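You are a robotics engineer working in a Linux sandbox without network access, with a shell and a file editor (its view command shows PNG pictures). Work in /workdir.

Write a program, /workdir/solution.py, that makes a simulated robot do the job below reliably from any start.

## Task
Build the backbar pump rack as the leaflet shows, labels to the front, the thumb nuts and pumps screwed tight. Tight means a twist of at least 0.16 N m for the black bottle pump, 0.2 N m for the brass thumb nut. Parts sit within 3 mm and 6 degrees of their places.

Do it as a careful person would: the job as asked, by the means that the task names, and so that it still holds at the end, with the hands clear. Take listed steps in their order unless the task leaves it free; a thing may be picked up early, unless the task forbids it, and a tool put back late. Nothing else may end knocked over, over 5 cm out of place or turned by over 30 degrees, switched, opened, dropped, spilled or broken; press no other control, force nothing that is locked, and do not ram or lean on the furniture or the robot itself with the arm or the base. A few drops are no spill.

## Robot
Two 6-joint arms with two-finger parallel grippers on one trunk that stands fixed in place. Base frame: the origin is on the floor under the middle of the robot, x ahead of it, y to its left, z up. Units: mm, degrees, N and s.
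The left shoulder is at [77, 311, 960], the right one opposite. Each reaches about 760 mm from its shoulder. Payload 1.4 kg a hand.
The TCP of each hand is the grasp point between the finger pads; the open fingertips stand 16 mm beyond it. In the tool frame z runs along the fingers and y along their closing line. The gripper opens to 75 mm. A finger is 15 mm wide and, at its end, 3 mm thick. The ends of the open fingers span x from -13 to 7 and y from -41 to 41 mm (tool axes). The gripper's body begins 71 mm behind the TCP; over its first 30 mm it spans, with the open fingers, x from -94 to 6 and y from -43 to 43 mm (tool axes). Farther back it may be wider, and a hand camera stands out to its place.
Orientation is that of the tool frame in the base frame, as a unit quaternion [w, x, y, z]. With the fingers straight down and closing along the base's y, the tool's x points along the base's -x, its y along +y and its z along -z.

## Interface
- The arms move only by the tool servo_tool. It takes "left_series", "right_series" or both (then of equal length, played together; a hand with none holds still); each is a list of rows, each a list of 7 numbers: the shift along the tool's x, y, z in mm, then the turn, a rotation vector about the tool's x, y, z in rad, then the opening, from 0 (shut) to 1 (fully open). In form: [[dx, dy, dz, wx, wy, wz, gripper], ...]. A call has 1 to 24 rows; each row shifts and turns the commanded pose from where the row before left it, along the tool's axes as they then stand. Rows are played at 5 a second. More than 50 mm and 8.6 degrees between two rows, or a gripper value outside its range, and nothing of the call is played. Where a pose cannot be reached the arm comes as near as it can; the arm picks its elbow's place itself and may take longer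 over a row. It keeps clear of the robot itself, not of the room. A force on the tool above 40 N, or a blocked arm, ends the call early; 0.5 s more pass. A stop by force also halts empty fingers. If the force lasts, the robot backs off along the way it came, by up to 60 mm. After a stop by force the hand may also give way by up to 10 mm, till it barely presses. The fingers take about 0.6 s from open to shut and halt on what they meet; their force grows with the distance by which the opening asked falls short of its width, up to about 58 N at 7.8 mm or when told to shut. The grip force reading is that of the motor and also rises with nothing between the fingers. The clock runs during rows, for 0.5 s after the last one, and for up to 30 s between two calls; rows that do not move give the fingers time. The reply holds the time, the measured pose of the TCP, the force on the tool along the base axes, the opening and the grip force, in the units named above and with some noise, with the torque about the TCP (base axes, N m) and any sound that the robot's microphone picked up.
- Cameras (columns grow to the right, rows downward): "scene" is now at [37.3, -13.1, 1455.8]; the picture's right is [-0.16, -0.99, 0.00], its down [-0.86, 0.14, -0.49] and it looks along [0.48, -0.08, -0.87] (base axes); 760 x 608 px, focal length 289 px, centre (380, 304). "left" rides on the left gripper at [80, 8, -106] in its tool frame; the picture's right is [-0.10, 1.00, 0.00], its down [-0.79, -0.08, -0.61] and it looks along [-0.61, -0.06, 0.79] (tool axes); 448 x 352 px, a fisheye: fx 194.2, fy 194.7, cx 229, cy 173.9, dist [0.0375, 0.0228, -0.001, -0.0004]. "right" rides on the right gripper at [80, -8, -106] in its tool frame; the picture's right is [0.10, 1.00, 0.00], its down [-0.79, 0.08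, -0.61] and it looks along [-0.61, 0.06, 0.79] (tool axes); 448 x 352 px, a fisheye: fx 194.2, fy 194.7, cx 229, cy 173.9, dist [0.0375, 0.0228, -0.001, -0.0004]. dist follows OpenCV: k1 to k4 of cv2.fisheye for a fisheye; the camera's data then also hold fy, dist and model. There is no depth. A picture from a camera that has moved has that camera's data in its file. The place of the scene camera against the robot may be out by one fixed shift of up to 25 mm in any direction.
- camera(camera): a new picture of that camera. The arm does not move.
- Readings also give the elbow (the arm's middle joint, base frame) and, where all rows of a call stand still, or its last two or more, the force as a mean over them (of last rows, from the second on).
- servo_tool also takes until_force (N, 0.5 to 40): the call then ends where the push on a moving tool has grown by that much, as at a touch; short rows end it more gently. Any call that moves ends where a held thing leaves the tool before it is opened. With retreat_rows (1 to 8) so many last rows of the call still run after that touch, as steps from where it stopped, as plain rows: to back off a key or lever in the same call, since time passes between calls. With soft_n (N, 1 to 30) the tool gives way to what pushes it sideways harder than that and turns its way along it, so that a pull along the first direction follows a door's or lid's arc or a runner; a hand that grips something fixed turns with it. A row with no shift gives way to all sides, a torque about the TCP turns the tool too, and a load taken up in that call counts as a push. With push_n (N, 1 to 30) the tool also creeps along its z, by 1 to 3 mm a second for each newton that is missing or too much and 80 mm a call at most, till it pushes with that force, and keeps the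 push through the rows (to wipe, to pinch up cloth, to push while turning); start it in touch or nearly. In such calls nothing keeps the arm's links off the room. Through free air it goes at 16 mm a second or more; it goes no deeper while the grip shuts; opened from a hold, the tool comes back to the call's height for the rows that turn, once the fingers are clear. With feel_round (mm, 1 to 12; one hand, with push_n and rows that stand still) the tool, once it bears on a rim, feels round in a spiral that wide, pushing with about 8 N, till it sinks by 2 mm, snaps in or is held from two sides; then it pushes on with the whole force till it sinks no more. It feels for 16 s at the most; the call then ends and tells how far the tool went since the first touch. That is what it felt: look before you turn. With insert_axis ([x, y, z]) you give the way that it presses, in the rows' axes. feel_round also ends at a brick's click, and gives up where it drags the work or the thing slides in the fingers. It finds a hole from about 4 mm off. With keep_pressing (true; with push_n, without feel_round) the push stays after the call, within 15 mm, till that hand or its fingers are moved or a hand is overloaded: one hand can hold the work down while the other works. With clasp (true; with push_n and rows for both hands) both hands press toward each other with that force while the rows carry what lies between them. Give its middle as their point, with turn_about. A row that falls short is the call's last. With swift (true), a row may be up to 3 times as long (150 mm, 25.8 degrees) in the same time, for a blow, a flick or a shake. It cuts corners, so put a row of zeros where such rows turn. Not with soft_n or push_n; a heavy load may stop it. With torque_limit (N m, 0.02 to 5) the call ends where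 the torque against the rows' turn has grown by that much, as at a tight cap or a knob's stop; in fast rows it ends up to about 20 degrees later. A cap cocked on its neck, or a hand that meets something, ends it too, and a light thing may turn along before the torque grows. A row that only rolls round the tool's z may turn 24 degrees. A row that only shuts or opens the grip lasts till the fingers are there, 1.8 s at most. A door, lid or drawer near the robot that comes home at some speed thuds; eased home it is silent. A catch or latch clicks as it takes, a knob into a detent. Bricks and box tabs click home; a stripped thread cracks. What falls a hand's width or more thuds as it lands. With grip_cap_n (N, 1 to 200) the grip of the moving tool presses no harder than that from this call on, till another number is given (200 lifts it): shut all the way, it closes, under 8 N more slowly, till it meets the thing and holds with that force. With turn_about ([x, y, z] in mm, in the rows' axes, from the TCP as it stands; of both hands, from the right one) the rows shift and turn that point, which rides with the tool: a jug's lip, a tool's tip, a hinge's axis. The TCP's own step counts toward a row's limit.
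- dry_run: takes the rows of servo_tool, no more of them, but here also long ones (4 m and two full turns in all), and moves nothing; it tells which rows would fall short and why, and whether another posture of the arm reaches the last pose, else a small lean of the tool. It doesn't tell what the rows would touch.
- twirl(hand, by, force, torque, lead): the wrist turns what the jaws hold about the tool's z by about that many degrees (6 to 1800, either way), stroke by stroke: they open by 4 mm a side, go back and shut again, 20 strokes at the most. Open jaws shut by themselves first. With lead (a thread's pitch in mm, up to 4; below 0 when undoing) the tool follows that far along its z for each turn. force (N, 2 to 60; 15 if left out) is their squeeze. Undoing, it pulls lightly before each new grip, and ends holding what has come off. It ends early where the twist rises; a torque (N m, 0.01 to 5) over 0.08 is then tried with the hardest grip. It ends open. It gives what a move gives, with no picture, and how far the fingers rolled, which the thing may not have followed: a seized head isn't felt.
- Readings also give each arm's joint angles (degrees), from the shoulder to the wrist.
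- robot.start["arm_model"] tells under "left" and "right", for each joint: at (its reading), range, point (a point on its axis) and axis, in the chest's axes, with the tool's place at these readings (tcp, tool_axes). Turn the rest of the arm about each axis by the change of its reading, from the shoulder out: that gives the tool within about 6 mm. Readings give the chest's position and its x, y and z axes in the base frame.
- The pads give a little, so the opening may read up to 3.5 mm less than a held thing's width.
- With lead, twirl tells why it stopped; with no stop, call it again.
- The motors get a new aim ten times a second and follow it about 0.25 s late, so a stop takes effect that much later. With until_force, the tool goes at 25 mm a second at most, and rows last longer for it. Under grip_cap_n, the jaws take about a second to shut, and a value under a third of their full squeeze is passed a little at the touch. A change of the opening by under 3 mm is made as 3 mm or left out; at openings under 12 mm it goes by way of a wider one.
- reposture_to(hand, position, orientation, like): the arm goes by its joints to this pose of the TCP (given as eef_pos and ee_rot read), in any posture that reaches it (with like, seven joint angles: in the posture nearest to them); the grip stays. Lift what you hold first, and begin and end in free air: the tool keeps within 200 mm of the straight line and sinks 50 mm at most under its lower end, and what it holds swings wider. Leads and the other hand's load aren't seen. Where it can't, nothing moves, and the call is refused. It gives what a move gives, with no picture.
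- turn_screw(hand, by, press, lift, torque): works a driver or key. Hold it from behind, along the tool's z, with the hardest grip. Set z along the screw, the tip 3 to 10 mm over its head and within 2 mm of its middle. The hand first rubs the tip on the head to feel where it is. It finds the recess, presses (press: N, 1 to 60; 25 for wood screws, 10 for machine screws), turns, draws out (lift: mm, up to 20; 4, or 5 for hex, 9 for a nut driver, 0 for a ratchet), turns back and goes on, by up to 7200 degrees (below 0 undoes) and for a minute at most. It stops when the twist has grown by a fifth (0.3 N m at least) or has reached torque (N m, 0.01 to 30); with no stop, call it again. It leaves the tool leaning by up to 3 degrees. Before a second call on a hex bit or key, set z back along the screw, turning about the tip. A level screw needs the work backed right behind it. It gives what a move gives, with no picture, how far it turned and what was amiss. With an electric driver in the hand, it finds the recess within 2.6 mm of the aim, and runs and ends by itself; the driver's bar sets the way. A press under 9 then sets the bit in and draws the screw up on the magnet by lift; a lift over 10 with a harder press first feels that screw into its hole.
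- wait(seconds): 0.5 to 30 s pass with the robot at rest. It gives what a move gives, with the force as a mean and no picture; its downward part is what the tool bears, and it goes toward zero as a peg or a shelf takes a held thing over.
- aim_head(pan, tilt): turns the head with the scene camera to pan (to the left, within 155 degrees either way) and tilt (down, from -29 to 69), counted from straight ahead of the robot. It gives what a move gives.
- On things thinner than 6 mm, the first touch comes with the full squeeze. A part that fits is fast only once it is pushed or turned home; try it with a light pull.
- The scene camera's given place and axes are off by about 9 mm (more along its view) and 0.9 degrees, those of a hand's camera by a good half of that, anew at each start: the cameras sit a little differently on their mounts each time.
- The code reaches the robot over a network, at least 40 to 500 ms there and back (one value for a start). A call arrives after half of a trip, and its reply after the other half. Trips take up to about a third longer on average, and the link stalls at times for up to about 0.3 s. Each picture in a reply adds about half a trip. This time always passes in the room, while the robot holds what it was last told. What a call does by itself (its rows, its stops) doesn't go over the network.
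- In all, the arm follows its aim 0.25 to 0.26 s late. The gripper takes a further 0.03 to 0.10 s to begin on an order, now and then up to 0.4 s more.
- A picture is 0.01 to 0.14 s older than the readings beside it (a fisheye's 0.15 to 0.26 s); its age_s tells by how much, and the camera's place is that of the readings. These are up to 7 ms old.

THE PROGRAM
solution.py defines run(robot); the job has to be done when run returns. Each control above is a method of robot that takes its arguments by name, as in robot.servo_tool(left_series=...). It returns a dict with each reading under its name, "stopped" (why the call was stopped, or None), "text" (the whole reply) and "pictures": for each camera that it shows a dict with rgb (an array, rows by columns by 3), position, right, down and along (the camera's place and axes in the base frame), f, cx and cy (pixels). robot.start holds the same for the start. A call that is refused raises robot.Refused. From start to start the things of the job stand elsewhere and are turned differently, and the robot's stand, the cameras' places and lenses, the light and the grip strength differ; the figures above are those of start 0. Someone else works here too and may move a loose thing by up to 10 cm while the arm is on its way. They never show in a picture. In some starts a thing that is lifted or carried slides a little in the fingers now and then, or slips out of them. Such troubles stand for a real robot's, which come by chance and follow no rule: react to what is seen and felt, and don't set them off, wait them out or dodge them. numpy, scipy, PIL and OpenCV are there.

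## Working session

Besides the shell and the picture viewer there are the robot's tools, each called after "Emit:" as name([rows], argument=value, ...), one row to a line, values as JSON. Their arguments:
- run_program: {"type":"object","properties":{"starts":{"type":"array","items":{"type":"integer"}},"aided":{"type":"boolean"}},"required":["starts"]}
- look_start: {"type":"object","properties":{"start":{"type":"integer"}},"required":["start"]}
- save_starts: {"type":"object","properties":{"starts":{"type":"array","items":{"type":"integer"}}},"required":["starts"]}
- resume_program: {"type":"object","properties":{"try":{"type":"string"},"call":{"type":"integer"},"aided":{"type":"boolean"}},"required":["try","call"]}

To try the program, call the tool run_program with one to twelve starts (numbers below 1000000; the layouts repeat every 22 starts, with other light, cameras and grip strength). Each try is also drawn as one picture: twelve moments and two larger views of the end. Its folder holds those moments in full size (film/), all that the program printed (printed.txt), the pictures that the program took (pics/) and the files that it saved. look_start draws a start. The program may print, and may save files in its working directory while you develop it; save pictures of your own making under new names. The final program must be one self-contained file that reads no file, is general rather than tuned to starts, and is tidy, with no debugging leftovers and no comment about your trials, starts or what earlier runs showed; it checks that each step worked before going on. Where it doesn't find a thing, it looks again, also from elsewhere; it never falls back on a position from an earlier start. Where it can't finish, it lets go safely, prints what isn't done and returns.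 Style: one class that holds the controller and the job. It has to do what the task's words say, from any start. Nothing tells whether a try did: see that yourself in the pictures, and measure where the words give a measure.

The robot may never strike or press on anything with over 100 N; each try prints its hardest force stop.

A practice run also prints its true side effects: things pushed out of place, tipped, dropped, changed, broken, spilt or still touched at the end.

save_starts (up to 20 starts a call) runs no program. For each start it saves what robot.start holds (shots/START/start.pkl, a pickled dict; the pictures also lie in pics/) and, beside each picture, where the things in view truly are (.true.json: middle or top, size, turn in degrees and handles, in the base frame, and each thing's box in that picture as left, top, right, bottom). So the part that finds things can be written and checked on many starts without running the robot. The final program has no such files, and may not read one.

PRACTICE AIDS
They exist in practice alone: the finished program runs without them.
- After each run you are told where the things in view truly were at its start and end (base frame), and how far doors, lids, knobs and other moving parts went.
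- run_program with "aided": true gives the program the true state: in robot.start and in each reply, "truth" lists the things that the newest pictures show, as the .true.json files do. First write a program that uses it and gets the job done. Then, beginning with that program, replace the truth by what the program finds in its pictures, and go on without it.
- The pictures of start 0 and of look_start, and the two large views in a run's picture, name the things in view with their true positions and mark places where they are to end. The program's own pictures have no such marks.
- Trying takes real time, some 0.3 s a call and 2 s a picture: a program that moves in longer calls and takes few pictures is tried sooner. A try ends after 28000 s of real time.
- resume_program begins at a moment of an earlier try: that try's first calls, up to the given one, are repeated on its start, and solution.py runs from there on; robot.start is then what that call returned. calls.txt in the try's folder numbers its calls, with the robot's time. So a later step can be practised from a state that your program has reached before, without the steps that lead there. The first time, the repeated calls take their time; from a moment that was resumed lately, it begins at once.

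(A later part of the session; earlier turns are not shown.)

```bash
cd /workdir; cat src/72_relays.py src/75_recovery.py src/80_job.py; cat tools/z2.py tools/z3.py; cat tools/ed.py; cat tools/ex41.py
```

```text
    # -------------------------------------------------------------- leaving a part for a new grip

    def room_round(self, name):
        return room_field(self.others(name), (*self.area[0] - 100, 0), (*self.area[1] + 100, 200), 12)

    def free_spots(self, name):
        """Some spots on the table, well apart, with much room round them and near a shoulder."""
        low, high = self.area + [[20], [-20]]
        spots = grid(np.arange(low[0], high[0], 15), np.arange(low[1], high[1], 15), 0)
        planes = np.concatenate([part.planes() for part in self.others(name)])
        room = np.min([((spots + z * Z) @ planes[..., :3].transpose(0, 2, 1) - planes[:, None, :, 3]).max(2).min(0) for z in (4, 16, 100)], 0)
        away = np.min([np.linalg.norm(spots - apply(self.base[hand], shoulder(hand)) * [1, 1, 0], axis=1) for hand in SIDE], 0)
        worth, chosen = np.where(room > 24, np.minimum(room, 90) - np.abs(away - 400) / 5, -np.inf), []
        while len(chosen) < 12 and np.isfinite(worth.max()):
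            chosen.append(spots[worth.argmax()])
            worth[np.linalg.norm(spots - chosen[-1], axis=1) < 65] = -np.inf
        return [shift(*spot) for spot in chosen]

    def rest_poses(self, name, rests, room):
        """Poses in which a part could be left with room round it; a pump stands only in a hole of the stand."""
        how, poses = HANDLING[kind_of(name)], []
        spots = self.free_spots(name) + [self.parts["rack"].pose @ shift(PAN_X, y, BASE_TOP) for y in (-45, 0, 45)]
        holes = [self.parts["stand"].pose @ shift(x * STAND_PITCH, 0, STAND_TOP) for x in (-1, 0, 1)]
        for rest in rests:
            body = how.shape.skin[apply(rest, how.shape.skin)[:, 2] > -1]
            for spot in holes if how.tail and upright(rest) else spots:
                turned = spot @ turn(2, ROUND[::4]) @ rest
                points = apply(shift(z=12) @ turned, body)
                on_table = np.all((points[..., :2] > self.area[0] - 20) & (points[..., :2] < self.area[1] + 20), (1, 2))
                poses += list(turned[on_table & (np.minimum(room.at(points), room.at(points - 8 * Z) + 7).min(1) > 7.5)])
        return np.reshape(poses, (-1, 4, 4))

    def rough_ease(self, poses, how, room):
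        """For each pose of a part, each hand and each grip, about how well the hand gets there; -inf where it doesn't."""
        ease = np.full((len(poses), len(SIDE), len(how.grips)), -np.inf, np.float32)
        skins = apply(how.grips, np.array([gripper_shape(round(opening), 2).skin for opening in how.openings])).astype(np.float32)
        above_table = {}
        for (i, pose), (j, hand) in itertools.product(enumerate(poses), enumerate(SIDE)):
            rest = pose[2].round(3).tobytes()
            if rest not in above_table:
                above_table[rest] = np.flatnonzero(how.from_above(pose) & (skins @ pose[2, :3] + pose[2, 3] > -1.5).all(1))
            rows = above_table[rest]
            tools = pose @ how.grips[rows]
            worth = self.ease(hand, np.stack([tools, shift(z=15) @ tools @ shift(z=-25), shift(z=how.rise(pose)) @ tools], 1), [0])[0]
            rows, worth = rows[np.isfinite(worth)], worth[np.isfinite(worth)]
            points = apply(pose, skins[rows])
            gap = np.minimum(room.at(points), points[..., 2] - 2).min(1)
            worth += room.at(points + 7 * Z).min(1).clip(None, 8) / 2 - 4 - GRAZING_COST * (gap < -1.5)
            ease[i, j, rows[gap > -4.5]] = worth[gap > -4.5]
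        return ease

    def plan_relay(self, parts, goals, how, direct):
        """A plan that leaves one of some like parts where it is easiest to get on to a goal, and that pose.

        What each pose is worth is reckoned roughly, from the goals backward over up to three more relays.
        """
        relay, best, top = how.relay, None, direct.worth + 6 if direct else -np.inf
        for part in parts:
            room = self.room_round(part.name)
            stops = self.rest_poses(part.name, how.rests[:1] if upright(part.pose) else how.rests[how.topples:], room)
            ready = upright(stops) | (not how.stands)
            worth, there = np.full(len(stops), -np.inf), self.rough_ease(stops, relay, room)
            last = self.rough_ease(shift(z=how.depth) @ goals, how, room).max(0) - how.penalties + 10
            worth[ready] = (self.rough_ease(stops[ready], how, room) + last).max((1, 2))
            for _ in range(3 * bool(len(stops))):
                onward = (there + worth[:, None, None]).max(0) - relay.penalties - RELAY_COST
                worth = np.maximum(worth, (there + onward).max((1, 2)))
            here = self.rough_ease([part.pose], relay, room) - relay.penalties - [self.staleness(part.name, hand, relay.grips) for hand in SIDE]
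            total, found = worth + (there + here).max((1, 2)) / 2, 0
            for k in [k for k in np.argsort(-total)[:40] if np.isfinite(total[k])]:
                first = found < 6 and self.plan([part], stops[[k]], relay)
                if first:
                    second = ready[k] and self.plan([Part(part.name, part.shape, stops[k])], goals, how)
                    value = max(second.worth if second else -np.inf, worth[k] - RELAY_COST) + min(first.worth, 4) / 2 - 2
                    found += 1
                    if value > top:
                        best, top = (first, stops[k]), value
        self.say("relay", top, best and to_twist(best[1]))
        return best

    def plan_rescue(self, part):
        """A plan that takes a part out of a tight spot and lets go of it, turned as it is, where there is room; and that pose."""
        relay, room, points = HANDLING[kind_of(part.name)].relay, self.room_round(part.name), apply(part.pose, part.shape.skin)
        stops = self.rest_poses(part.name, [shift(*-points.mean(0)[:2], 6 - points[:, 2].min()) @ part.pose], room)
        ease = (self.rough_ease(stops, relay, room) + self.rough_ease([part.pose], relay, room)).max((1, 2))
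        ease += np.minimum(np.linalg.norm(apply(stops, part.shape.skin).mean(1) - points.mean(0), axis=1), 80) / 4
        plans = ((self.plan([part], stops[[k]], relay), stops[k]) for k in np.argsort(-ease)[:12] if np.isfinite(ease[k]))
        return next((pair for pair in plans if pair[0]), None)

    def put_away(self, hand):
        """Puts what the hand holds back where it stood, or else leaves it wherever that is easiest."""
        held, room = self.held[hand], self.room_round(None)
        how = copy.copy(HANDLING[kind_of(held.name)].relay)
        how.grips, how.openings, how.closing = inverse(held.pose)[None], [held.opening], np.ones(1, bool)
        poses = np.r_[[held.source], self.rest_poses(held.name, how.rests, room)]
        worth = self.rough_ease(poses, how, room)[:, list(SIDE).index(hand), 0] + 8 * upright(poses)
        worth[0] += 6 if lean_of(held.source) < 3 else -10
        self.set_down(hand, poses[worth.argmax()])

    # -------------------------------------------------------------- finding a part again

    def search_box(self, name, views, low, high, cell):
        """Fields over a box that tell where a part's colours show and where there is room for it."""
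        shape, known = SHAPES[name.rstrip(" 123")], [part for part in self.others(name) if part.shape.colour]
        fields = {s.colour: colour_field(views, s.colour, known, low, high, cell) for s in (shape, shape.trim) if s}
        room = fields["room"] = room_field(known, np.subtract(low, 12), high, 30)
        room.values = np.minimum(room.values, room.points[..., 2])
        return shape, fields

    def trace(self, name, views, last):
        """The pose round a last one at which a long, flat part has most of its edges in the views, and what share."""
        shape, blockers, spot, trials = SHAPES[name], self.blockers(name), last[:3, 3] * [1, 1, 0], []
        views = sorted((v for v in views if v.inside(v.project(spot), 30) and not hidden(spot[None], v.pose[:3, 3], v.blind)[0]),
                       key=lambda view: np.linalg.norm(view.pose[:3, 3] - spot))[:4]
        for x, y, yaw in np.random.default_rng(0).normal(size=(200, 3)) * [45, 45, 20]:
            part = Part(name, shape, shift(x, y) @ flat_pose(*spot[:2], 12, yaw_of(last) + yaw))
            for spread, rounds in (((14, 20, 7, 4, 5, 5), 2), ((3, 4, 2, 1, 1, 1), 1)):
                (share,), (count,) = fit([([part], part.pose, spread)], [part], views, blockers, rounds)
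            trials.append((share * np.sqrt(count), part.pose, share))
        return max(trials, key=lambda trial: trial[0])[1:]

    def sightings(self, name, views, last):
        """A few poses, far apart, at which the views suggest a part; first those round its last pose."""
        (low, high), near = self.area + [[-50, -200], [100, 200]], last[:2, 3]
        if name in ("keeper", "pan", "grate"):
            pose, share = self.trace(name, views, last)
            if share > 0.55:
                yield pose
        for reach in (190, 1000):
            shape, fields = self.search_box(name, views, (*np.maximum(low, near - reach), -4), (*np.minimum(high, near + reach), 165), 4)
            field = fields[shape.colour]
            for _ in range(2):
                score, pose = likely_poses(shape, fields, SIX_WAYS, 2)[0]
                self.say("sighting", name, score, to_twist(pose))
                if score > 0.08:
                    yield pose
                field.values[room_field([Part(name, shape, pose)], field.low, field.points[-1, -1, -1] + 1, 20).values < 20] = 0.1

    def identify(self, name, views):
        """Finds how a part lies near where it is thought to be; tells whether the views bear that out."""
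        part, blockers = self.parts[name], self.blockers(name)
        inner, planes = shell(part.shape)[0], np.concatenate([p.planes() for p in blockers])
        spot, size = apply(part.pose, inner.mean(0)), np.linalg.norm(part.shape.skin - inner.mean(0), axis=1).max()

        def flaws(view):
            covered = hidden(apply(part.pose, inner), view.pose[:3, 3], np.r_[planes, view.blind], own=True).mean()
            return abs(np.log(np.linalg.norm(view.pose[:3, 3] - spot) / (1.5 * size + 70))) + 2 * covered

        views = sorted((view for view in views if view.inside(view.project(spot))), key=flaws)[:9]
        shape, fields = self.search_box(name, views, np.maximum(spot - size - 20, (-1e3, -1e3, -2)), spot + size + 20, 2 + (size > 60))
        swing, pivot = 140 / np.hypot(*np.ptp(shape.skin, axis=0)[[[1, 0, 0], [2, 2, 1]]]), shift(*shape.bounds[0].mean(0))

        def trial(pose):
            pieces = [Part(name, s, pose) for s in (shape, shape.trim) if s]
            for spread in (2.5, 1):
                loose = (pieces, pieces[0].pose @ shift(*inner.mean(0)), spread * np.r_[1, 1, 1, swing])
                share, count = fit([loose], pieces, views[:5], blockers, 2)
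            share, score = share @ count / max(count.sum(), 10), contrast(shape, fields, pieces[0].pose[None])[0]
            skin = apply(pieces[0].pose, shape.skin)
            resting = ramp(skin[:, 2].min(), -12, -4) * (1 - 0.3 * ramp(abs(min(skin[:, 2].min(), depth_in(skin, planes[:-1]))), 1.5, 4))
            return resting * share * np.sqrt(count.sum() * (max(score, 0) + 0.1)), share, score, pieces[0].pose

        def ranked(poses):
            return sorted(map(trial, poses), key=lambda found: -found[0])

        self.first = trials = ranked([part.pose] + [pose for _, pose in likely_poses(shape, fields, SIX_WAYS, 3)[:12]])
        alike = pivot @ turn(0, np.array([0, 180]))[:, None] @ turn(2, np.array([0, 90])) @ inverse(pivot)
        self.trials = trials = ranked(pose for found in trials[:3] for pose in found[3] @ alike.reshape(-1, 4, 4))
        _, share, score, pose = trials[0]
        self.say("identified", name, share, score, to_twist(pose))
        if share > 0.6 or share > 0.33 + size / 1500 and score > VIVID[kind_of(name)]:
            part.pose = pose
            self.orient(part, views)
            return True
        return False

    def orient(self, part, views):
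        """Settles what an outline leaves open: which way a nozzle or a print faces, and whether the part lies flat."""
        how = HANDLING[kind_of(part.name)]
        if how.tail:
            self.find_turn(part, views[:5], np.arange(0, 360, 22.5))
        self.find_print(part, views)
        rest = max(np.r_[how.rests, SIX_WAYS], key=lambda rest: rest[2, :3] @ part.pose[2, :3])
        middle, tip = shift(*apply(part.pose, shell(part.shape)[0].mean(0))), np.cross(part.pose[:3, :3] @ rest[2, :3], Z)
        if np.linalg.norm(tip) * np.ptp(part.shape.skin, axis=0).max() < 2.5:
            part.pose = middle @ from_twist(np.r_[0, 0, 0, np.degrees(tip)]) @ inverse(middle) @ part.pose
        part.pose = shift(z=-min(apply(part.pose, part.shape.skin)[:, 2].min(), 0)) @ part.pose

    def inspect(self, name, views):
        """Takes close views of where a part is thought to be, and identifies it in these and some others."""
        part, close = self.parts[name], []
        spot = apply(part.pose, shell(part.shape)[0].mean(0))
        for hand in sorted(SIDE, key=lambda hand: np.linalg.norm(apply(self.base[hand], shoulder(hand)) - spot)):
            toward = spot - apply(self.base[hand], shoulder(hand))
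            pose = shift(*spot[:2], max(spot[2], 25) + 15) @ pointing(np.degrees(np.arctan2(toward[1], toward[0])), 35)
            self.use(hand)
            self.opening[hand] = OPEN
            for station in self.viewpoints(hand, name, pose):
                with contextlib.suppress(Trouble):
                    close.append(self.look_from(hand, station))
            if len(close) > 2:
                break
        views += close
        return self.identify(name, views)

    def search(self, name, views):
        """Looks for a lost part, however it may lie, where it was last known and wherever its colours show."""
        shape, last = SHAPES[name.rstrip(" 123")], self.lost[name]
        stood = [part.pose for part in [self.parts.pop(name, None)] if part]
        for pose in itertools.chain(stood, self.sightings(name, views, last)):
            self.parts[name] = Part(name, shape, pose)
            if self.inspect(name, views):
                del self.lost[name]
                self.wanted = None if self.wanted == name else self.wanted
                return
            del self.parts[name]

    # -------------------------------------------------------------- the job

    def fetch(self, names, host, seats):
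        """Picks one of some like parts up by a grip that suits a seat, if need be after leaving it elsewhere for a new grip."""
        how, goals = HANDLING[kind_of(names[0])], self.parts[host].pose @ seats
        for relays in range(6):
            parts = [self.parts[name] for name in names if name in self.parts]
            if not parts:
                raise Trouble(f"the {names[0]} is not in sight")
            parts = [part for part in parts if lean_of(part.pose) > 8] or parts
            plan = self.plan([part for part in parts if upright(part.pose) or not how.stands], goals, how)
            poor = plan is None or plan.worth < (-3 if how.stands else -12) - 3 * relays
            relay = poor and self.plan_relay(parts, goals, how, plan)
            relay = relay or not plan and self.plan_rescue(parts[0])
            if not relay:
                break
            first, spot = relay
            names, fallen = [first.name], not upright(self.parts[first.name].pose)
            self.take(first)
            self.set_down(first.hand, spot)
            if fallen and not self.inspect(first.name, []):
                raise Trouble(f"the {first.name} is not where it was left")
        if relay or plan is None:
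            raise Trouble(f"no grip takes the {names[0]} to its place")
        self.take(plan)
        self.held[plan.hand].host, self.held[plan.hand].seat = host, seats[plan.goal]
        return plan.hand

    def place(self, hand, seat):
        """Sets the held part in its place and lets go of it."""
        part = self.held[hand]
        self.put(hand)
        self.release(hand)
        part.seat, part.to_go = seat, max(360 * part.how.turns - FIRST_TWIST, 0)
        self.built.append(part.name)
        self.withdraw(hand)
        if not part.how.torque:
            part.pose = self.place_of(part)
            if not self.seated(part.name, [self.sight(hand, part.host)]):
                raise Trouble(f"the {part.name} doesn't sit in its place")

    def build(self, names, host, seats):
        """One step of the leaflet. After a trouble it goes on with a part that is still held well, or else looks the table over."""
        names, how = [name for name in names if name not in self.built], HANDLING[kind_of(names[0])]
        for attempt in range(10):
            try:
                hand = next((h for h in SIDE if attempt % 2 and self.holds(h) and self.held[h].seat is not None and not self.has_slid(h)), None)
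                if hand:
                    self.lift_clear(hand)
                elif attempt:
                    self.recover(names, attempt)
                if not any(name in self.built for name in names):
                    self.place(hand or self.fetch(names, host, seats), seats[0])
                if how.torque:
                    self.screw(self.built[-1])
                return
            except Trouble as trouble:
                self.say("TROUBLE", trouble)
                self.mark(f"trouble {len(self.built)} {attempt}")
                last = trouble
        raise last

    def free_hand(self, hand):
        """Puts away what the hand still holds, and parks it."""
        held = self.held[hand]
        if self.holds(hand):
            self.lift_clear(hand)
            self.put_away(hand)
        elif np.abs(self.joints(hand) - PARKED).max() > 6:
            if held:
                self.lost[held.name], self.held[hand] = self.carried(hand), None
            if self.opening[hand] == 0:
                self.drive(hand, [self.joints(hand)] * 2, False, openings=[0, min(self.gap(hand) + 14, OPEN)])
            here, behind = clearance(self.riding(hand), self.tool(hand) @ shift(z=np.array([0, -30])), self.obstacles(hand))
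            if here < 12 and behind > min(here, 5) - 2:
                with contextlib.suppress(Trouble):
                    self.withdraw(hand)
        self.opening[hand] = self.gap(hand)
        self.park(hand)

    def find_again(self, names, views):
        """Looks for a part that has been moved but still stands; the other parts named have gone with it."""
        part, riders = self.parts[names[0]], [self.parts.pop(name) for name in names[1:]]
        for height, reach in itertools.product((part.pose[2, 3], 0), (140, 260)):
            with contextlib.suppress(Trouble):
                self.find(part.name, views, height, part.pose[:2, 3], (reach, reach), least=0.06)
                break
        for rider in riders:
            rider.pose, self.parts[rider.name] = self.parts[part.name].pose @ inverse(part.pose) @ rider.pose, rider
        return self.parts[part.name] is not part

    def recover(self, names, attempt):
        """Frees the hands and finds everything anew; the named parts are those of the step that is under way."""
        for hand in SIDE:
            self.free_hand(hand)
        views = [view for hand in SIDE for view in self.take_tour(hand, 8 * (attempt % 3 - 1))]
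        if not self.match(self.built, views, (3, 3, 1, 0.1, 0.1, 1), (12, 12, 1, 0.1, 0.1, 5), least=0.45):
            self.find_again(self.built, views)
        self.match(["holder"], views, (2, 2, 0.5, 0, 0, 1.5), (15, 15, 0.5, 0, 0, 8))
        for name in names:
            if name in self.built and not self.parts[name].how.torque and not self.seated(name, views):
                self.built.remove(name)
        for name in [n for n in self.parts if n not in self.built and any(kind in n for kind in HANDLING)]:
            if not (self.match([name], views, (2, 2, 1, 0.2, 0.2, 2)) or not self.lost and self.find_again([name], views)):
                self.lost[name] = self.parts[name].pose
        if self.wanted in self.parts and self.wanted not in self.built:
            self.lost[self.wanted] = self.parts[self.wanted].pose
        for name in sorted(self.lost, key=lambda name: list(HANDLING).index(kind_of(name))):
            self.search(name, views)

    def run(self):
        steps, trouble = assembly_steps(), None
        try:
            self.survey()
            while steps:
                self.build(*steps[0])
                del steps[0]
        except Trouble as error:
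            trouble = error
        for hand, _ in itertools.product(SIDE if self.parts else (), range(2)):
            with contextlib.suppress(Trouble):
                self.free_hand(hand)
        if trouble:
            print(f"Stopped: {trouble}. Not done: {', '.join(names[0].rstrip(' 1') for names, _, _ in steps)}.")
        else:
            print("The rack is built.")


def run(robot):
    RackBuilder(robot).run()
from o1 import *
D=sum((pickle.load(open(f'/workdir/v/nozzles{k}.pkl','rb')) for k in (0,1)),[])[int(sys.argv[1])::2]
SP=SHAPES['pump'];Y=np.arange(-180,180,4.)
noz=Shape('black').box((-27.7,-11),about(0,7.6),(35.3,41.6),radius=1)
noz.samples=noz.samples[noz.samples[:,0]<-12.5]
noz.solids=SP.solids
inner=grid(np.arange(-26,-12,2.2),(-2,0,2),(37,40))
rnd=np.random.default_rng(int(sys.argv[1]));out=[]
for run,c,v,parts,pose,yaw in D:
    v=fat(v);bl=[Part(n,SHAPES[s],p) for n,s,p in parts]
    err=rnd.choice([0,0,-20,-40,-80]);p=Part('pump',SP,pose@turn(2,err))
    fit([([p],shift(*p.pose[:3,3]),(0.5,0.5,0.7,0,0,0))],[p],[v],bl)
    base=p.pose@turn(2,-err);E=[];A=[]
    black=likeness(v.rgb,'black');lg=np.log(v.rgb.mean(2).astype(np.float32)+6)
    for y in Y:
        q=Part('pump',noz,base@turn(2,y));i,P,pix,nrm,g=contour(q,v,bl)
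        if len(i):
            pl,st=edge_strength(v,pix,nrm,3,'black');s=(st*np.exp(-.5*(pl/.9)**2)).max(1)
            f=lambda x:cv2.remap(lg,x[:,None].astype(np.float32),None,cv2.INTER_LINEAR)[:,0]
            E.append((len(i),s.sum(),np.clip(f(pix+1.5*nrm)-f(pix-1.5*nrm),-.5,.5).sum()))
        else: E.append((0,0,0))
        P=apply(q.pose,inner);eye=v.pose[:3,3];far=eye+(P-eye)*1.6
        body=Part('b',SP,base).planes(1.0)[:4]
        vis=~hidden(far,eye,body)&~hidden(P,eye,v.blind);pix=v.project(P[vis]).astype(np.float32)
        if vis.any():
            g=lambda im:cv2.remap(im.astype(np.float32),pix[:,None],None,cv2.INTER_LINEAR)[:,0]
            ref=np.median(cv2.remap(lg,v.project(apply(base,grid((-5,0,5),(-5,0,5),(36,39))))[:,None].astype(np.float32),None,cv2.INTER_LINEAR))
            A.append((vis.sum(),g(black).sum(),ramp(g(lg)-ref,0.9,0.4).sum()))
        else: A.append((0,0,0))
    out.append((run,c,yaw,err,np.array(E),np.array(A)))
pickle.dump(out,open(f'/workdir/v/nozs{sys.argv[1]}.pkl','wb'))
import pickle,numpy as np
D=sum((pickle.load(open(f'/workdir/v/nozs{k}.pkl','rb')) for k in (0,1)),[]);Y=np.arange(-180,180,4.)
E=np.array([d[4] for d in D]);A=np.array([d[5] for d in D]);yaw=np.array([d[2] for d in D]);err=np.array([d[3] for d in D])
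print(E[:,45].mean(0),E[:,[20,30,60,70]].mean((0,1)),A[:,45].mean(0),A[:,[20,30,60,70]].mean((0,1)))
def rep(n,S):
    e=Y[S.argmax(1)];front=np.abs(yaw)<15;back=np.abs(yaw)>140
    print('%-34s'%n,'>12: %d  >25: %d | front n%d >12: %d sd %.1f mean %.1f| back n%d >12 %d | err0 >12: %d'%((abs(e)>12).sum(),(abs(e)>25).sum(),front.sum(),(abs(e[front])>12).sum(),e[front&(abs(e)<13)].std(),e[front&(abs(e)<13)].mean(),back.sum(),(abs(e[back])>12).sum(),(abs(e[err==0])>12).sum()))
    return e
d=(Y[None]-err[:,None]+180)%360-180
prior=lambda w:-w*(1-np.exp(-(d/10)**2))*.5-w*np.where(d>0,d/100,-d/30).clip(0,2)
if __name__=='__main__':
  for p in (.2,.3,.4): rep(f'edge {p}',E[...,1]-p*E[...,0])
  for p in (.05,.1,.2): rep(f'pol {p}',E[...,2]-p*E[...,0])
  for p in (.4,.6): rep(f'black {p}',A[...,1]-p*A[...,0]);rep(f'rel {p}',A[...,2]-p*A[...,0])
  for k in (.1,.3,.6): rep(f'edge+rel {k}',E[...,1]-.3*E[...,0]+k*(A[...,2]-.7*A[...,0]));rep(f'edge+pol {k}',E[...,1]-.3*E[...,0]+3*k*(E[...,2]-.1*E[...,0]))
  for w in (.5,1,2): rep(f'edge+prior {w}',E[...,1]-.3*E[...,0]+prior(w));rep(f'edge+pol+prior {w}',E[...,1]+E[...,2]-.4*E[...,0]+prior(w))
def sub(f,a,b,n=1):
    f='/workdir/'+f;s=open(f).read();assert s.count(a)>=1,(f,a);assert n==0 or s.count(a)==n,(f,a,s.count(a));open(f,'w').write(s.replace(a,b))
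def cut(f,a,b,new):
    f='/workdir/'+f;s=open(f).read();i=s.index(a);j=s.index(b,i) if b else len(s);open(f,'w').write(s[:i]+new+s[j:])
G,CAM,SH,FI,GR,C,SU,H,J=('src/'+n+'.py' for n in '10_geometry 20_camera 30_shapes 40_fitting 45_grips 50_control 60_survey 70_handling 80_job'.split())
CAP=1400
class Capped(BaseException): pass
_play=Dev.play
def play(d,*a,**k):
    if d.robot.t>CAP: raise Capped()
    return _play(d,*a,**k)
Dev.play=play
def go(d,hand,yaws,zs,tag):
    """yaws are relative to the place"""
    held=d.held[hand];start=d.st
    front=start@turn(2,-yaw_of(inverse(d.place_of(held))@start))
    d.follow(hand,shift(z=np.array(zs,float))@front@turn(2,np.array(yaws,float))@inverse(held.pose),free=False)
    d.say('stage',tag,yaw_of(inverse(d.place_of(held))@d.carried(hand)),(d.carried(hand)-d.place_of(held))[:3,3]-held.how.depth*Z,d.trailing(hand))
def peek(d,hand,tag):
    d.look(hand);d.say('peek',tag,d.tru(d.held[hand].name),d.tru(d.held[hand].host))
def ramp_(a,b): return np.linspace(a,b,int(abs(a-b)/5)+2)[1:]
def take_thread(d,hand):
    d.st=d.carried(hand);mode,pre=d.mode
    if mode=='fix':
        go(d,hand,[5,2,-1,2,5,2,-1,2],-np.linspace(2,6,8),'rock');d.st=d.carried(hand);peek(d,hand,'rocked')
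        go(d,hand,ramp_(2,-45),-2,'twist')
    if mode=='plain':
        go(d,hand,[pre+1,pre,pre+1,pre],[-2,-4,-5,-6],'press');d.st=d.carried(hand);peek(d,hand,'pressed')
        go(d,hand,ramp_(pre,-45),-2,'twist')
    if mode=='back':
        go(d,hand,[pre+1,pre+2,pre+3,pre+4],[-2,-4,-5,-6],'press');d.st=d.carried(hand);peek(d,hand,'pressed')
        go(d,hand,ramp_(pre+4,0),-2,'back');peek(d,hand,'back');go(d,hand,ramp_(0,-45),-2,'twist')
    if mode=='reset':
        go(d,hand,ramp_(pre,-45),-3,'twist');go(d,hand,ramp_(-45,0),-1,'back');go(d,hand,[0,0,0],[2,5,7],'lift');peek(d,hand,'lifted')
        go(d,hand,[0,1,2,1,0],[4,1,-2,-4,-6],'press');d.st=d.carried(hand);peek(d,hand,'pressed');go(d,hand,ramp_(0,-45),-2,'twist')
    peek(d,hand,'twisted')
    return True
Dev.take_thread=take_thread
_hover=Dev.hover
Dev.hover=lambda d,hand,pose,enough:_hover(d,hand,pose@turn(2,d.mode[1]),enough)
MODES={2:('plain',10),4:('plain',10),6:('plain',5),8:('plain',5),9:('plain',-5),11:('plain',-5),14:('back',-22),20:('back',-22),21:('back',-22),3:('plain',22),10:('reset',-20),13:('reset',-20)}
def job(d):
    try:
        d.mode=('fix',0);d.survey();d.mark('surveyed');S=assembly_steps();n=START()
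        for k in (0,1,2,3,6,7,8):
            names,host,seats=S[k];log('=== STEP',k,names);d.mark(f'step {k}')
            if k<6: d.build(names,host,seats);continue
            d.mode=MODES[n] if k==7 else ('fix',2);log('MODE',d.mode);names=[x for x in names if x not in d.built]
            try:
                mode,d.mode=d.mode,('fix',0);hand=d.fetch(names,host,seats);d.mode=mode;d.place(hand,seats[0]);d.mode=('fix',0)
                try: d.screw(d.built[-1])
                except Trouble as t: log('TROUBLE',t);d.free_hand('left');d.free_hand('right');d.look('left')
                name=d.built[-1];log('DONE',round(d.robot.t),name,mode,round(d.parts[name].to_go),d.tru(name),d.tru(host))
            except Trouble as t:
                log('FAILED',t);d.mode=('fix',0);d.recover([],0)
    except Capped: log('CAPPED')
```

```bash
cd /workdir; sed -n 268,330p src/50_control.py; cat src/60_survey.py; cat src/42_fallen.py
```

```text
        stops = self.detours(hand, start, extra), self.detours(hand, goal, extra)

        def length(a, b):
            return np.abs(b - a) @ [9, 8, 7, 3.5, 3, 2] / 1.8

        @functools.cache
        def leg(a, b):
            a, b = stops[a[0]][a[1]], stops[b[0]][b[1]]
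            path = np.linspace(a, b, int(length(a, b) / 9) + 2)[1:]
            poses = self.tool(hand, path)
            apart = np.linalg.norm(poses[:, None, :3, 3] - ends[:, :3, 3], axis=2)
            gaps = clearance(moving, poses, obstacles)
            return path, gaps, np.min(gaps - np.minimum(18, np.min(room - 1.5 + 0.25 * apart, 1)))

        routes = sorted(itertools.product(range(len(stops[0])), range(len(stops[1]))), key=lambda r: sum(
            map(length, (stops[0][0], stops[0][r[0]], stops[1][r[1]]), (stops[0][r[0]], stops[1][r[1]], stops[1][0]))))
        best, margin = None, -12
        for i, j in routes:
            legs = [((0, 0), (0, i)), ((1, j), (1, 0)), ((0, i), (1, j))]
            if all(leg(*pair)[2] > margin for pair in legs):
                best, margin = [leg(*legs[k]) for k in (0, 2, 1)], min(leg(*pair)[2] for pair in legs)
                if margin >= 0:
                    break
        if best is None or min(b[1].min() for b in best) < min(1, room.min() - 2):
            return None
        path, gaps = (np.concatenate([b[k] for b in best]) for k in (0, 1))
        path, gaps = np.r_[[stops[0][0]], path], np.r_[room[0], gaps]
        strides = np.r_[0, np.maximum(length(path[:-1], path[1:]), 1e-3)]
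        covered = np.cumsum(strides)
        speed = np.minimum(np.clip(1.6 * ndimage.minimum_filter1d(gaps, 3), 10, 40), 10 + np.minimum(covered, covered[-1] - covered))
        clock = np.cumsum(strides / speed)
        ticks = np.linspace(0, clock[-1], int(clock[-1]) + 2)[1:]
        return np.transpose([np.interp(ticks, clock, column) for column in path.T])

    def travel(self, hand, goal):
        for extra in (0, 70):
            path = self.route(hand, goal, extra)
            if path is not None:
                return self.drive(hand, path)
        raise Trouble(f"no free way for the {hand} hand")

    def park(self, hand):
        self.travel(hand, self.tool(hand, PARKED))

    # -------------------------------------------------------------- calibration

    def camera_pose(self, hand, link_angles, errors):
        seat = shift(*shoulder(hand)) @ from_twist(errors[12:]) @ shift(*-shoulder(hand))
        return self.base[hand] @ seat @ forward(hand, link_angles + errors[:6]) @ self.mount[hand] @ from_twist(errors[6:12])

    def find_mount(self, hand, views):
        """Seats the camera on its gripper by the outline of the fingers, and balances its colours by the wrist."""
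        steady = copy.copy(views[0])
        steady.rgb = np.percentile([view.rgb for view in views], 60, axis=0).astype(np.uint8)
        wrist = steady.rgb[-27:-7, 200:260].mean((0, 1)) + 6
        self.balance[hand] = np.clip(wrist[1] * WRIST_TINT / wrist, 0.85, 1.18)
        for view in views + [steady]:
            view.tint(self.balance[hand])
        steady.pose, steady.mount = self.mount[hand], None
        fingers = Part("fingers", finger_outline(), np.eye(4))
        share = fit([([steady], shift(*steady.pose[:3, 3]), [5, 4, 5, 0.4, 0.4, 0.4])], [fingers], [steady])[0]
        if share[0] < 0.35:
            raise Trouble(f"the {hand} camera doesn't see its fingers")
    # -------------------------------------------------------------- finding things

    def reframe(self, pose, views):
        """Makes a pose the origin."""
        for hand in SIDE:
            self.base[hand] = inverse(pose) @ self.base[hand]
        for thing in list(views) + list(self.parts.values()):
            thing.pose = inverse(pose) @ thing.pose

    def others(self, *names):
        return [part for name, part in self.parts.items() if name not in names]

    def blockers(self, *names):
        """What may hide the named parts."""
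        return self.others(*names) + [TABLE]

    def find(self, name, views, height=0.0, middle=(40, 0), reach=(280, 440), yaws=None, least=0.0):
        """Looks for a part that stands upright at a height, wherever no other part is."""
        shape, others = SHAPES[name.rstrip(" 123")], self.blockers(name)
        length, width = np.ptp(shape.skin, axis=0)[[1, 0]]
        yaws = np.arange(0, 180, 4 if length > 100 else 15 if length > 1.5 * width else 22.5) if yaws is None else yaws
        known = [part for part in others if part.shape.colour]
        best, most = None, least
        for score, pose in guesses(views, shape, height, known, middle, reach, yaws):
            part = Part(name, shape, pose)
            share = fit([([part], pose, [3, 3, 1, 0, 0, 2 + 400 / length])], [part], views, others)[0][0]
            core = apply(part.pose, template(shape)[0])
            free = all(depth_in(core, other.planes()) > -1 for other in known)
            if free and score > 0.08 and share > 0.18 and score * share > most:
                best, most = part, score * share
        if best is None:
            raise Trouble(f"the {name} is not in sight")
        self.parts[name] = best
        self.say("found", name, most, to_twist(best.pose))
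        best.pose = flat_pose(*best.pose[:3, 3], wrap(yaw_of(best.pose), 180))
        if "bottle" in name or "pump" in name:
            self.find_turn(best, views, np.arange(0, 180 if "bottle" in name else 360, 22.5))
            self.find_print(best, views)
        return best

    def find_turn(self, part, views, turns):
        """Tries turns of a part about its axis, for its label or its nozzle, and keeps the best."""
        trials = [Part(part.name, part.shape, pose) for pose in part.pose @ turn(2, turns)]
        spread, others = [1, 1, 0.5, 0, 0, 7.5], self.blockers(part.name)
        fits = [fit([([trial], trial.pose, spread)], [trial], views, others, 2) for trial in trials]
        score = [count[0] * share[0] for share, count in fits]
        part.pose = trials[np.argmax(score)].pose

    def find_print(self, part, views):
        """Of the poses that share a part's outline, takes that in which its print shows, or else the one right way up."""
        def worth(pose):
            return print_shown(Part(part.name, part.shape, pose), views, self.blockers(part.name)) + 0.02 * pose[2, 2]

        part.pose = max(part.pose @ HANDLING[kind_of(part.name)].twins, key=worth)

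    def scene_view(self):
        view = View(self.robot.camera(camera="scene")["pictures"]["scene"])
        view.pose = self.base["left"] @ view.pose
        return view

    def set_support(self, name, carried, views):
        """Puts the stand or the holder under the row of three that it carries."""
        row = np.array([self.parts[n].pose[:2, 3] for n in carried])
        along = np.linalg.svd(row - row.mean(0))[2][0]
        pose = flat_pose(*row.mean(0), 0, wrap(np.degrees(np.arctan2(along[1], along[0])) - 90 * (name == "holder"), 180))
        self.parts[name] = Part(name, SHAPES[name], pose)

    def survey(self):
        for hand in SIDE:
            self.swing(hand, PARKED)
        self.resync(hand)
        scene = self.scene_view()
        score, pose = guesses([scene], SHAPES["rack"], 0, [], (500, 0), (300, 600), np.arange(-60, 61, 5), 1, 6)[0]
        self.reframe(pose, [])
        tours = {hand: self.take_tour(hand) for hand in SIDE}
        for hand in SIDE:
            self.find_mount(hand, tours[hand])
        views = tours["left"] + tours["right"]
        self.calibrate(views)
        for aside in (8, -8):
            with contextlib.suppress(Trouble):
                return self.find_all(views)
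            views += [view for hand in SIDE for view in self.take_tour(hand, aside)]
        self.find_all(views)

    def find_all(self, views):
        rack = Part("rack", SHAPES["rack"], guesses(views, SHAPES["rack"], 0, [], (0, 0), (70, 70), np.arange(-12, 13, 2), 1)[0][1])
        for spread in ([5, 5, 7, 0.5, 0.7, 1.5], [1, 1, 1, 0.5, 0.5, 0.5]):
            share = fit([([rack], rack.pose, spread)], [rack], views)[0][0]
        self.say("rack", share)
        if share < 0.4:
            raise Trouble("the rack is not in sight")
        self.parts = {"rack": rack, "deck": Part("deck", SHAPES["deck"], self.base["right"])}
        self.reframe(rack.pose, views)
        self.find("leaflet", views, 0, (150, 0), (60, 120), np.arange(-12, 13, 3))
        pumps, tags = [f"pump {n}" for n in (1, 2, 3)], [f"{colour} tag" for colour in COLOURS]
        for name in pumps:
            self.find(name, views, STAND_TOP, yaws=np.arange(0, 360, 45))
        self.set_support("stand", pumps, views)
        for colour in COLOURS:
            self.find(f"{colour} bottle", views, yaws=np.arange(0, 90, 22.5))
        keeper = self.find("keeper", views, REST_TOP)
        self.parts["rest"] = Part("rest", SHAPES["rest"], keeper.pose @ shift(z=-REST_TOP))
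        for name in ("pan", "grate"):
            self.find(name, views)
        for name in tags:
            self.find(name, views, HOLDER_FLOOR)
        self.set_support("holder", tags, views)
        holder = self.parts["holder"]
        fit([([holder], holder.pose, [2, 2, 0.5, 0, 0, 1.5])], [holder], views, self.blockers("holder"))
        for name in tags:
            slot = np.round(apply(inverse(holder.pose), self.parts[name].pose[:3, 3])[1] / PITCH)
            self.parts[name].pose = holder.pose @ shift(0, slot * PITCH, HOLDER_FLOOR)
        for name in ("nut 1", "nut 2"):
            self.find(name, views, yaws=[0])
        for name, part in self.parts.items():
            if name not in ("rest", "rack", "deck", *tags):
                fit([([part], part.pose, [1.5, 1.5, 1, 0, 0, 2])], [part], views, self.blockers(name))
        self.mark_area()

    def mark_area(self):
        """Notes the corners of that part of the table over which the parts are spread."""
        points = np.concatenate([apply(part.pose, part.shape.skin) for part in self.others("leaflet", "deck")])
        self.area = np.array([points.min(0)[:2], points.max(0)[:2]])

    def say(self, *words):
        pass

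# ------------------------------------------------------------------ finding parts that lie anyhow

class Field:
    """Values in the cells of a box."""

    def __init__(self, low, high, cell, value=0.0):
        self.low, self.cell = np.asarray(low, float), cell
        self.points = np.stack(np.meshgrid(*map(np.arange, low, high, [cell] * 3), indexing="ij"), -1).astype(np.float32)
        self.values = np.full(self.points.shape[:3], value, np.float32)

    def index(self, points):
        return np.rint((points - self.low) / self.cell).astype(int).clip(0, np.subtract(self.values.shape, 1))

    def at(self, points):
        return self.values[tuple(np.moveaxis(self.index(points), -1, 0))]


def room_field(parts, low, high, enough):
    """How far each cell of a box is from the parts, up to what is enough."""
    field = Field(low, high, 4, enough)
    for part in parts:
        for wire, planes in zip(part.shape.wires, part.planes()):
            corners = apply(part.pose, wire)
            box = tuple(map(slice, field.index(corners.min(0) - enough), field.index(corners.max(0) + enough) + 1))
            field.values[box] = np.minimum(field.values[box], (field.points[box] @ planes[:, :3].T - planes[:, 3]).max(-1))
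    return field


def depth_map(view, planes):
    """How far each pixel's ray goes before it meets a solid."""
    height, width = view.rgb.shape[:2]
    pixels = np.stack(np.meshgrid(np.arange(2, width, 4), np.arange(2, height, 4)), -1)
    rays, depth = view.bearings(pixels) @ view.pose[:3, :3].T, np.full(pixels.shape[:2], 2000.0)
    for solid in planes:
        rate = rays @ solid[:, :3].T + 1e-9
        meet = (solid[:, 3] - solid[:, :3] @ view.pose[:3, 3]) / rate
        enter, leave = np.where(rate < 0, meet, 0).max(-1), np.where(rate > 0, meet, 2000).min(-1)
        depth = np.where(enter < leave, np.minimum(depth, enter), depth)
    return cv2.resize(depth.astype(np.float32), (width, height), interpolation=cv2.INTER_NEAREST)


def colour_mask(rgb, colour):
    """The likeness of pixels to a colour; on bottles and tags the print counts as that colour."""
    like = likeness(rgb, colour).astype(np.float32)
    if colour in COLOURS:
        within = np.zeros_like(like)
        for outline in cv2.findContours((like > 0.5).astype(np.uint8), cv2.RETR_EXTERNAL, cv2.CHAIN_APPROX_SIMPLE)[0]:
            cv2.fillConvexPoly(within, cv2.convexHull(outline), 1)
        like = np.maximum(like, within * cv2.dilate(likeness(rgb, "white").astype(np.float32), np.ones((3, 3))))
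    return like


def colour_field(views, colour, known, low, high, cell):
    """How well each cell of a box goes with a colour, in those views in which known parts don't hide or mimic it."""
    field, planes = Field(low, high, cell), np.concatenate([part.planes() for part in known])
    alike = [part for part in known if part.shape.colour == colour or {colour, part.shape.colour} == {"grey", "white"}]
    points, total, weights = field.points.reshape(len(field.points), -1, 3), 0.2, 0.6
    for view in views:
        pixels, distance = view.project(points).astype(np.float32), np.linalg.norm(points - view.pose[:3, 3], axis=-1)
        sight = cv2.remap(view.open_sight(alike) * depth_map(view, planes), pixels, None, cv2.INTER_NEAREST)
        seen = (distance < sight) & (points[..., 2] > 0)
        total, weights = total + seen * cv2.remap(colour_mask(view.rgb, colour), pixels, None, cv2.INTER_LINEAR), weights + seen
    field.values[:] = (total / weights).reshape(field.values.shape) ** 2
    return field


@functools.cache
def shell(shape):
    """Points within a shape, but not in its trim, and points in a layer round it."""
    own = shape.bounds[:, 1, 2] > (1 if shape.trim else -np.inf)
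    solids, low, high = shape.solids[own], shape.bounds[own, 0].min(0), shape.bounds[own, 1].max(0)
    points = np.random.default_rng(0).uniform(low - 10, high + 10, (8000, 3))
    outside = (points @ solids[..., :3].transpose(0, 2, 1) - solids[:, None, :, 3]).max(2).min(0)
    beyond = np.any((points < low) | (points > high), 1) | (shape is not SHAPES["pan"])
    return points[outside < 0][:100], points[beyond & (outside > 3) & (outside < 10)][:140]


def contrast(shape, fields, poses):
    """How much more of its colours there is within a shape than round it, at each pose; it can't float or sink in."""
    def layer(shape):
        inner, outer = (fields[shape.colour].at(apply(poses, points)).mean(-1) for points in shell(shape))
        return inner - outer

    gap = fields["room"].at(apply(poses, shell(shape)[0])).min(-1)
    return layer(shape) + (0.6 * layer(shape.trim) if shape.trim else 0) - 0.02 * (np.abs(gap - 2) - 5).clip(0)


def random_turns(random, count, spread):
    turns = np.tile(np.eye(4), (count, 1, 1))
    turns[:, :3, :3] = Rotation.from_rotvec(random.normal(size=(count, 3)) * spread, degrees=True).as_matrix()
    return turns


def likely_poses(shape, fields, rests, each):
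    """So many poses for each way of resting, or of leaning near it, at which a shape stands out by its colours."""
    random, field, inner = np.random.default_rng(0), fields[shape.colour], shell(shape)[0]
    odds = (field.values - ndimage.uniform_filter(field.values, int(80 / field.cell))).clip(0).ravel().astype(float) ** 4 + 1e-12
    size, found = np.ptp(shape.skin, axis=0).max(), []
    for rest in rests:
        poses = turn(2, random.uniform(0, 360, 8000)) @ random_turns(random, 8000, 12) @ rest
        anchors = field.points.reshape(-1, 3)[random.choice(len(odds), 8000, p=odds / odds.sum())]
        poses[:, :3, 3] += anchors - np.einsum("nij,nj->ni", poses[:, :3], np.c_[random.choice(inner, 8000), np.ones(8000)])
        for pose in poses[np.argsort(-contrast(shape, fields, poses))[:each]]:
            for scale in np.geomspace(1, 0.15, 10):
                middle = shift(*apply(pose, inner.mean(0)))
                moves = shift(*random.normal(size=(3, 200)) * 5 * scale) @ random_turns(random, 200, (5 + 400 / size) * scale)
                trials = np.r_[[pose], middle @ moves @ inverse(middle) @ pose]
                scores = contrast(shape, fields, trials)
                pose = trials[scores.argmax()]
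            found.append((scores.max(), pose))
    return sorted(found, key=lambda pair: -pair[0])


def colour_shown(part, view):
    """The share of a held part's outline that its colour fills, as far as the gripper lets it be seen."""
    points = apply(part.pose, shell(part.shape)[0])
    pixels = view.project(points[~hidden(points, view.pose[:3, 3], view.blind)])
    likes = colour_mask(view.rgb, part.shape.colour)[tuple(np.rint(pixels[view.inside(pixels)]).astype(int).T[::-1])]
    return (likes.sum() + 5) / (len(likes) + 5)


def print_shown(part, views, blockers):
    """Above 0 where the views show a part's print where it should be, below 0 where they don't, and 0 if they can't tell."""
    if not part.shape.printed:
        return 0.0
    *patches, least = part.shape.printed
    planes, paleness, weights = np.concatenate([p.planes() for p in blockers]), [least], [1e-12]
    for view, face in itertools.product(views, part.pose @ EITHER_WAY):
        printed, plain = (apply(face, points) for points in patches)
        if unit(view.pose[:3, 3] - printed.mean(0)) @ face[:3, 0] < -0.3:
            covers = np.r_[planes, view.blind]
            shown = [view.project(p[~hidden(p, view.pose[:3, 3], covers, own=True) & view.inside(view.project(p))]) for p in (printed, plain)]
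            if min(map(len, shown)) > len(printed) / 2:
                levels = [np.log(view.rgb[tuple(np.rint(pixels).astype(int).T[::-1])].min(1) + 10.0).mean() for pixels in shown]
                paleness.append(levels[0] - levels[1])
                weights.append(np.linalg.norm(view.pose[:3, 3] - printed.mean(0)) ** -3)
    return np.average(np.subtract(paleness, least), weights=weights)


EITHER_WAY = turn(2, np.array([0, 180]))
SIX_WAYS = np.r_[turn(1, np.array([0, 90, 180, 270])), turn(0, np.array([90, 270]))]
```

```bash
cd /workdir; cat tools/z1.py; echo ----; cat tools/z4.py tools/z5.py tools/z6.py; echo; cat tools/o1.py; cat tools/full1.py; cat tools/mock.py | head -120
```

```text
# collect pump looks: (view, parts, name, true yaw rel. host, reckoned)
from o1 import *
import re
LOG[0]=open('/dev/null','w')
out=[]
for run in sorted(glob.glob('/workdir/runs/04[01]_start*'))[int(sys.argv[1])::2]:
    L=load(run);txt=open(run+'/log.txt').read();V={v.call:v for v in L['views']}
    for blk in re.split(r'(?==== STEP)',txt):
        m=re.search(r'MARK (pump \d) tight',blk)
        if not m: continue
        name=m[1];d=dev(L,f'{name} tight');part=d.parts[name]
        for c in map(int,re.findall(r'\n(\d+) \d+ match %s 1 '%name,blk[blk.index(' sweep '):])):
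            v=V[c];t=d.pick.__func__
            class R: truth=v.truth
            d.robot=R;d.robot.n=c;d.robot.t=0
            tp=d.pick(name,part.pose);tb=d.pick(part.host,d.parts[part.host].pose)
            if not tp or not tb: continue
            base=-135 if int(run.split('start')[1])%22==18 else -90
            yaw=wrap(tp['yaw']-base-wrap(2*(tb['yaw']-base))/2);part.to_go=yaw+360*round(((tp['centre'][2]-830.5)*120-yaw)/360)
            part.pose=d.place_of(part)
            rest=[n for n in d.built if n!=name]
            d.match(rest,[v],(1.2,1.2,.6,.12,.12,.4),(5,5,2,.3,.3,1.6),least=.4);d.match([part.host],[v],(.6,.6,.2,.2,.2,.7))
            enc=lambda p:(p.name,next(k for k,x in SHAPES.items() if x is p.shape),p.pose.copy())
            v.truth=None
            out.append((run[-11:],c,slim(v),[enc(p) for p in d.blockers(name) if p.name in d.built],d.place_of(part),yaw))
pickle.dump(out,open(f'/workdir/v/nozzles{sys.argv[1]}.pkl','wb'));print(len(out))
----
from o1 import *
from z3 import *
ALL=sum((pickle.load(open(f'/workdir/v/nozzles{k}.pkl','rb')) for k in (0,1)),[]);IDX={(a[0],a[1]):a for a in ALL}
def showbad(e,keys,n=32,skip=0):
    ims=[];labs=[]
    for k in np.flatnonzero(abs(e)>12)[skip:][:n]:
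        run,c,v,parts,pose,y=IDX[keys[k]];v=fat(v)
        im,pj=pin(v,apply(pose,[0,0,30]),size=190,span=80);ims.append(gamma(im,.8));labs.append(f'{run[-2:]} {c} y{y:.0f} e{e[k]:.0f}')
    sheet(ims,8,labels=labs)
if __name__=='__main__':
    e=rep('',E[...,1]-.2*E[...,0]);showbad(e,[d[:2] for d in D],40)
from o1 import *
import re
LOG[0]=open('/dev/null','w')
for run in sorted(glob.glob('/workdir/runs/040_start*'))[int(sys.argv[1])::2]:
    L=pickle.load(open(run+'/log.pkl','rb'));row=[]
    for m in [m for m in L['marks'] if re.match(r'pump \d tight',m)]:
        name=m[:6];d=dev(L,m);d.tried=[];p=d.parts[name];r=[]
        for w in (66,71,75):
            d.free_opening=lambda n:w
            hand,grips=d.sweep(name,d.parts[p.host].pose@p.seat)
            poses=shift(*p.pose[:3,3])@grips
            low=clearance([Part('g',gripper_shape(w,3),np.eye(4))],poses,d.others(name))
            r.append('%s%d/%.1f t%d low%d'%(hand[0],len(grips),d.report[2],180-lean_of(grips[0]),(low<1.5).sum()))
        row.append(' '.join(r))
    print(run[-2:],' | '.join(row))
from o1 import *
import re
LOG[0]=open('/dev/null','w')
R={}
for run in sorted(glob.glob('/workdir/runs/04[01]_start*')):
    L=pickle.load(open(run+'/log.pkl','rb'));txt=open(run+'/log.txt').read();d=dev(L);C={c[0]:c for c in L['calls']};DR={x[0]:x for x in L['drives']}
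    for blk in re.split(r'(?==== STEP)',txt):
        m=re.search(r'MARK (pump \d) tight call (\d+)',blk)
        if not m: continue
        a=int(re.findall(r'\n(\d+) \d+ sweep',blk)[-1]);b=int(m[2])
        for n in range(a,b):
            if n in DR and C[n][2].get('swift'):
                x=DR[n];h=x[1];T,G=d.tool(h,x[9]),d.tool(h,x[8][-1]);e=apply(inverse(G)@T,PAD)-PAD
                rows=C[n][2][h+'_series'];R.setdefault((h,blk[9:10],'front' if rows[-1][6]>.8 else 'grip'),[]).append(np.r_[e,len(rows),C[n][3]['time_s']-C[n-1][3]['time_s'] if 'time_s' in C[n-1][3] else np.nan])
for k,v in sorted(R.items()): v=np.array(v);print(k,len(v),'mean',np.nanmean(v,0),'sd',np.nanstd(v,0),'max y',np.abs(v[:,1]).max().round(1))

from show import *
exec(open('devmix.py').read())
def dev(L,mark=None):
    d=Dev.__new__(Dev);d.friction={h:Friction() for h in SIDE};d.setstate(L['marks'][mark][1] if mark else L['state']);return d
def over(v,parts,at,span=80,size=450,g=.7,draw=True):
    im,pj=pin(v,at,size=size,span=span);im=gamma(im,g)
    if draw:
      for p in parts:
        i,P,*_=contour(p,v,parts);dots(im,pj,P,(255,0,0),1.2)
    return im
CAP=3400
class Capped(BaseException): pass
_play=Dev.play
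def play(d,*a,**k):
    if d.robot.t>CAP: raise Capped()
    return _play(d,*a,**k)
Dev.play=play
def job(d,first=0):
    try:
        if not d.parts: d.survey();d.mark('surveyed')
        failed=0
        for k,(names,host,seats) in enumerate(assembly_steps()):
            if k<first or host not in d.built or (k in (4,5) and 'keeper' not in d.built): continue
            log('=== STEP',k,names);d.mark(f'step {k}')
            try:
                d.build(names,host,seats);name=d.built[-1]
                log('DONE',round(d.robot.t),name,to_twist(inverse(d.parts[host].pose@seats[0])@d.parts[name].pose),d.tru(name),d.tru(host))
            except Exception as t:
                log('FAILED',t if isinstance(t,Trouble) else traceback.format_exc());failed+=1
                if failed>1: return
                try: d.recover([],0)
                except Exception as t: log('FAILED recover',traceback.format_exc());return
            d.save() if k%4==3 else 0
        for h in SIDE: d.free_hand(h)
        print('built',len(d.built)-1,'in',round(d.robot.t))
    except Capped: log('CAPPED');print('capped')
"""offline smoke test: ideal arms with a friction band, vision stubbed, random faults"""
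from p1 import *
import lib,traceback
START=pickle.load(open('/workdir/shots/0/start.pkl','rb'))
class Fake:
    class Refused(Exception): pass
    def __init__(s,rng):
        s.start=START;s.rng=rng;s.t=0;s.n=0
        s.q={h:np.delete(START[f'{h}_joint angles'],2).astype(float) for h in SIDE};s.aim={h:forward(h,s.q[h]) for h in SIDE};s.gap=dict.fromkeys(SIDE,75.);s.stuck=False
    def reply(s,stopped=None):
        r=dict(text='',stopped=stopped,time_s=s.t);s.n+=1
        for h in SIDE:
            P=forward(h,s.q[h]);r.update({f'{h}_eef_pos':P[:3,3],f'{h}_ee_rot':Rotation.from_matrix(P[:3,:3]).as_quat(scalar_first=True),f'{h}_opening':s.gap[h],f'{h}_joint angles':np.insert(s.q[h],2,0),f'{h}_finger_force':0,f'{h}_ft_force':np.zeros(3),f'{h}_wrist_torque':np.zeros(3)})
        return r
    def camera(s,camera): s.t+=.4;return dict(pictures=START['pictures'])
    def reposture_to(s,hand,position,orientation):
        P=shift(*position);P[:3,:3]=Rotation.from_quat(orientation,scalar_first=True).as_matrix();s.aim[hand]=P;s.t+=1;return s.reply()
    def servo_tool(s,**k):
        h='left' if 'left_series' in k else 'right';rows=k[h+'_series'];assert 0<len(rows)<=24;d=s.d
        fn=[f.name for f in traceback.extract_stack()];s.t+=.2*len(rows)+.7
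        for r in rows:
            assert np.linalg.norm(r[:3])<=50*(3 if k.get('swift') else 1) and 0<=r[6]<=1
            s.aim[h]=s.aim[h]@from_twist(np.r_[r[:3],np.degrees(r[3:6])]);c=solve_arm(h,s.aim[h])[0]
            hold='take_thread' in fn and fn[-6]=='move_part' and s.n%5
            if not hold: s.q[h]=np.clip(s.q[h],c-FRICTION[1],c-FRICTION[0])
            if r[6]>0: s.gap[h]=75*r[6]
            elif not d.held[h]: s.gap[h]=(d.tried[-1].width or HANDLING[kind_of(d.built[-1])].widths[0]) if s.rng.random()>FAULT else 0
        if 'torque_limit' in k and d.parts[d.built[-1]].to_go<20: return s.reply('stopped by torque')
        if d.held[h] and s.rng.random()<FAULT/10: s.gap[h]=0;return s.reply('held thing left the tool')
        return s.reply()
FAULT=float(sys.argv[1])
class M(RackBuilder):
    def say(s,*w):
        if w[0] in VERB: print(s.robot.n,round(s.robot.t),*[np.round(x,1) if isinstance(x,(float,np.ndarray)) else x for x in w],flush=True)
    def tru(s,n): return ''
    def survey(s):
        d,F=layout(s.L);s.base=d.base;s.parts=d.parts;s.mark_area()
        for h in SIDE: s.swing(h,PARKED);s.resync(h)
    def identify(s,name,views): return s.robot.rng.random()>FAULT
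    def sightings(s,name,views,near): yield s.__dict__.get('old',{}).get(name,near)
    def take(s,plan): s.__dict__.setdefault('old',{})[plan.name]=s.parts[plan.name].pose;super().take(plan)
    def find(s,name,*a,**k):
        if s.robot.rng.random()<.3: raise Trouble('nf')
    def build(s,*a): super().build(*a);print('built',s.built[-1],round(s.robot.t),s.robot.n,flush=True)
lib.print_shown=lambda *a:0;lib.colour_shown=lambda *a:0
VERB=sys.argv[2].split(',')
for L in map(int,sys.argv[3:]):
    rng=np.random.default_rng(L)
    def fit(loose,parts,views,*a,**k):
        x=0.1 if rng.random()<FAULT else .8;return np.full(len(parts),x),np.full(len(parts),50)
    lib.fit=fit
    R=Fake(rng);d=R.d=M(R);d.L=L;d.run()
```

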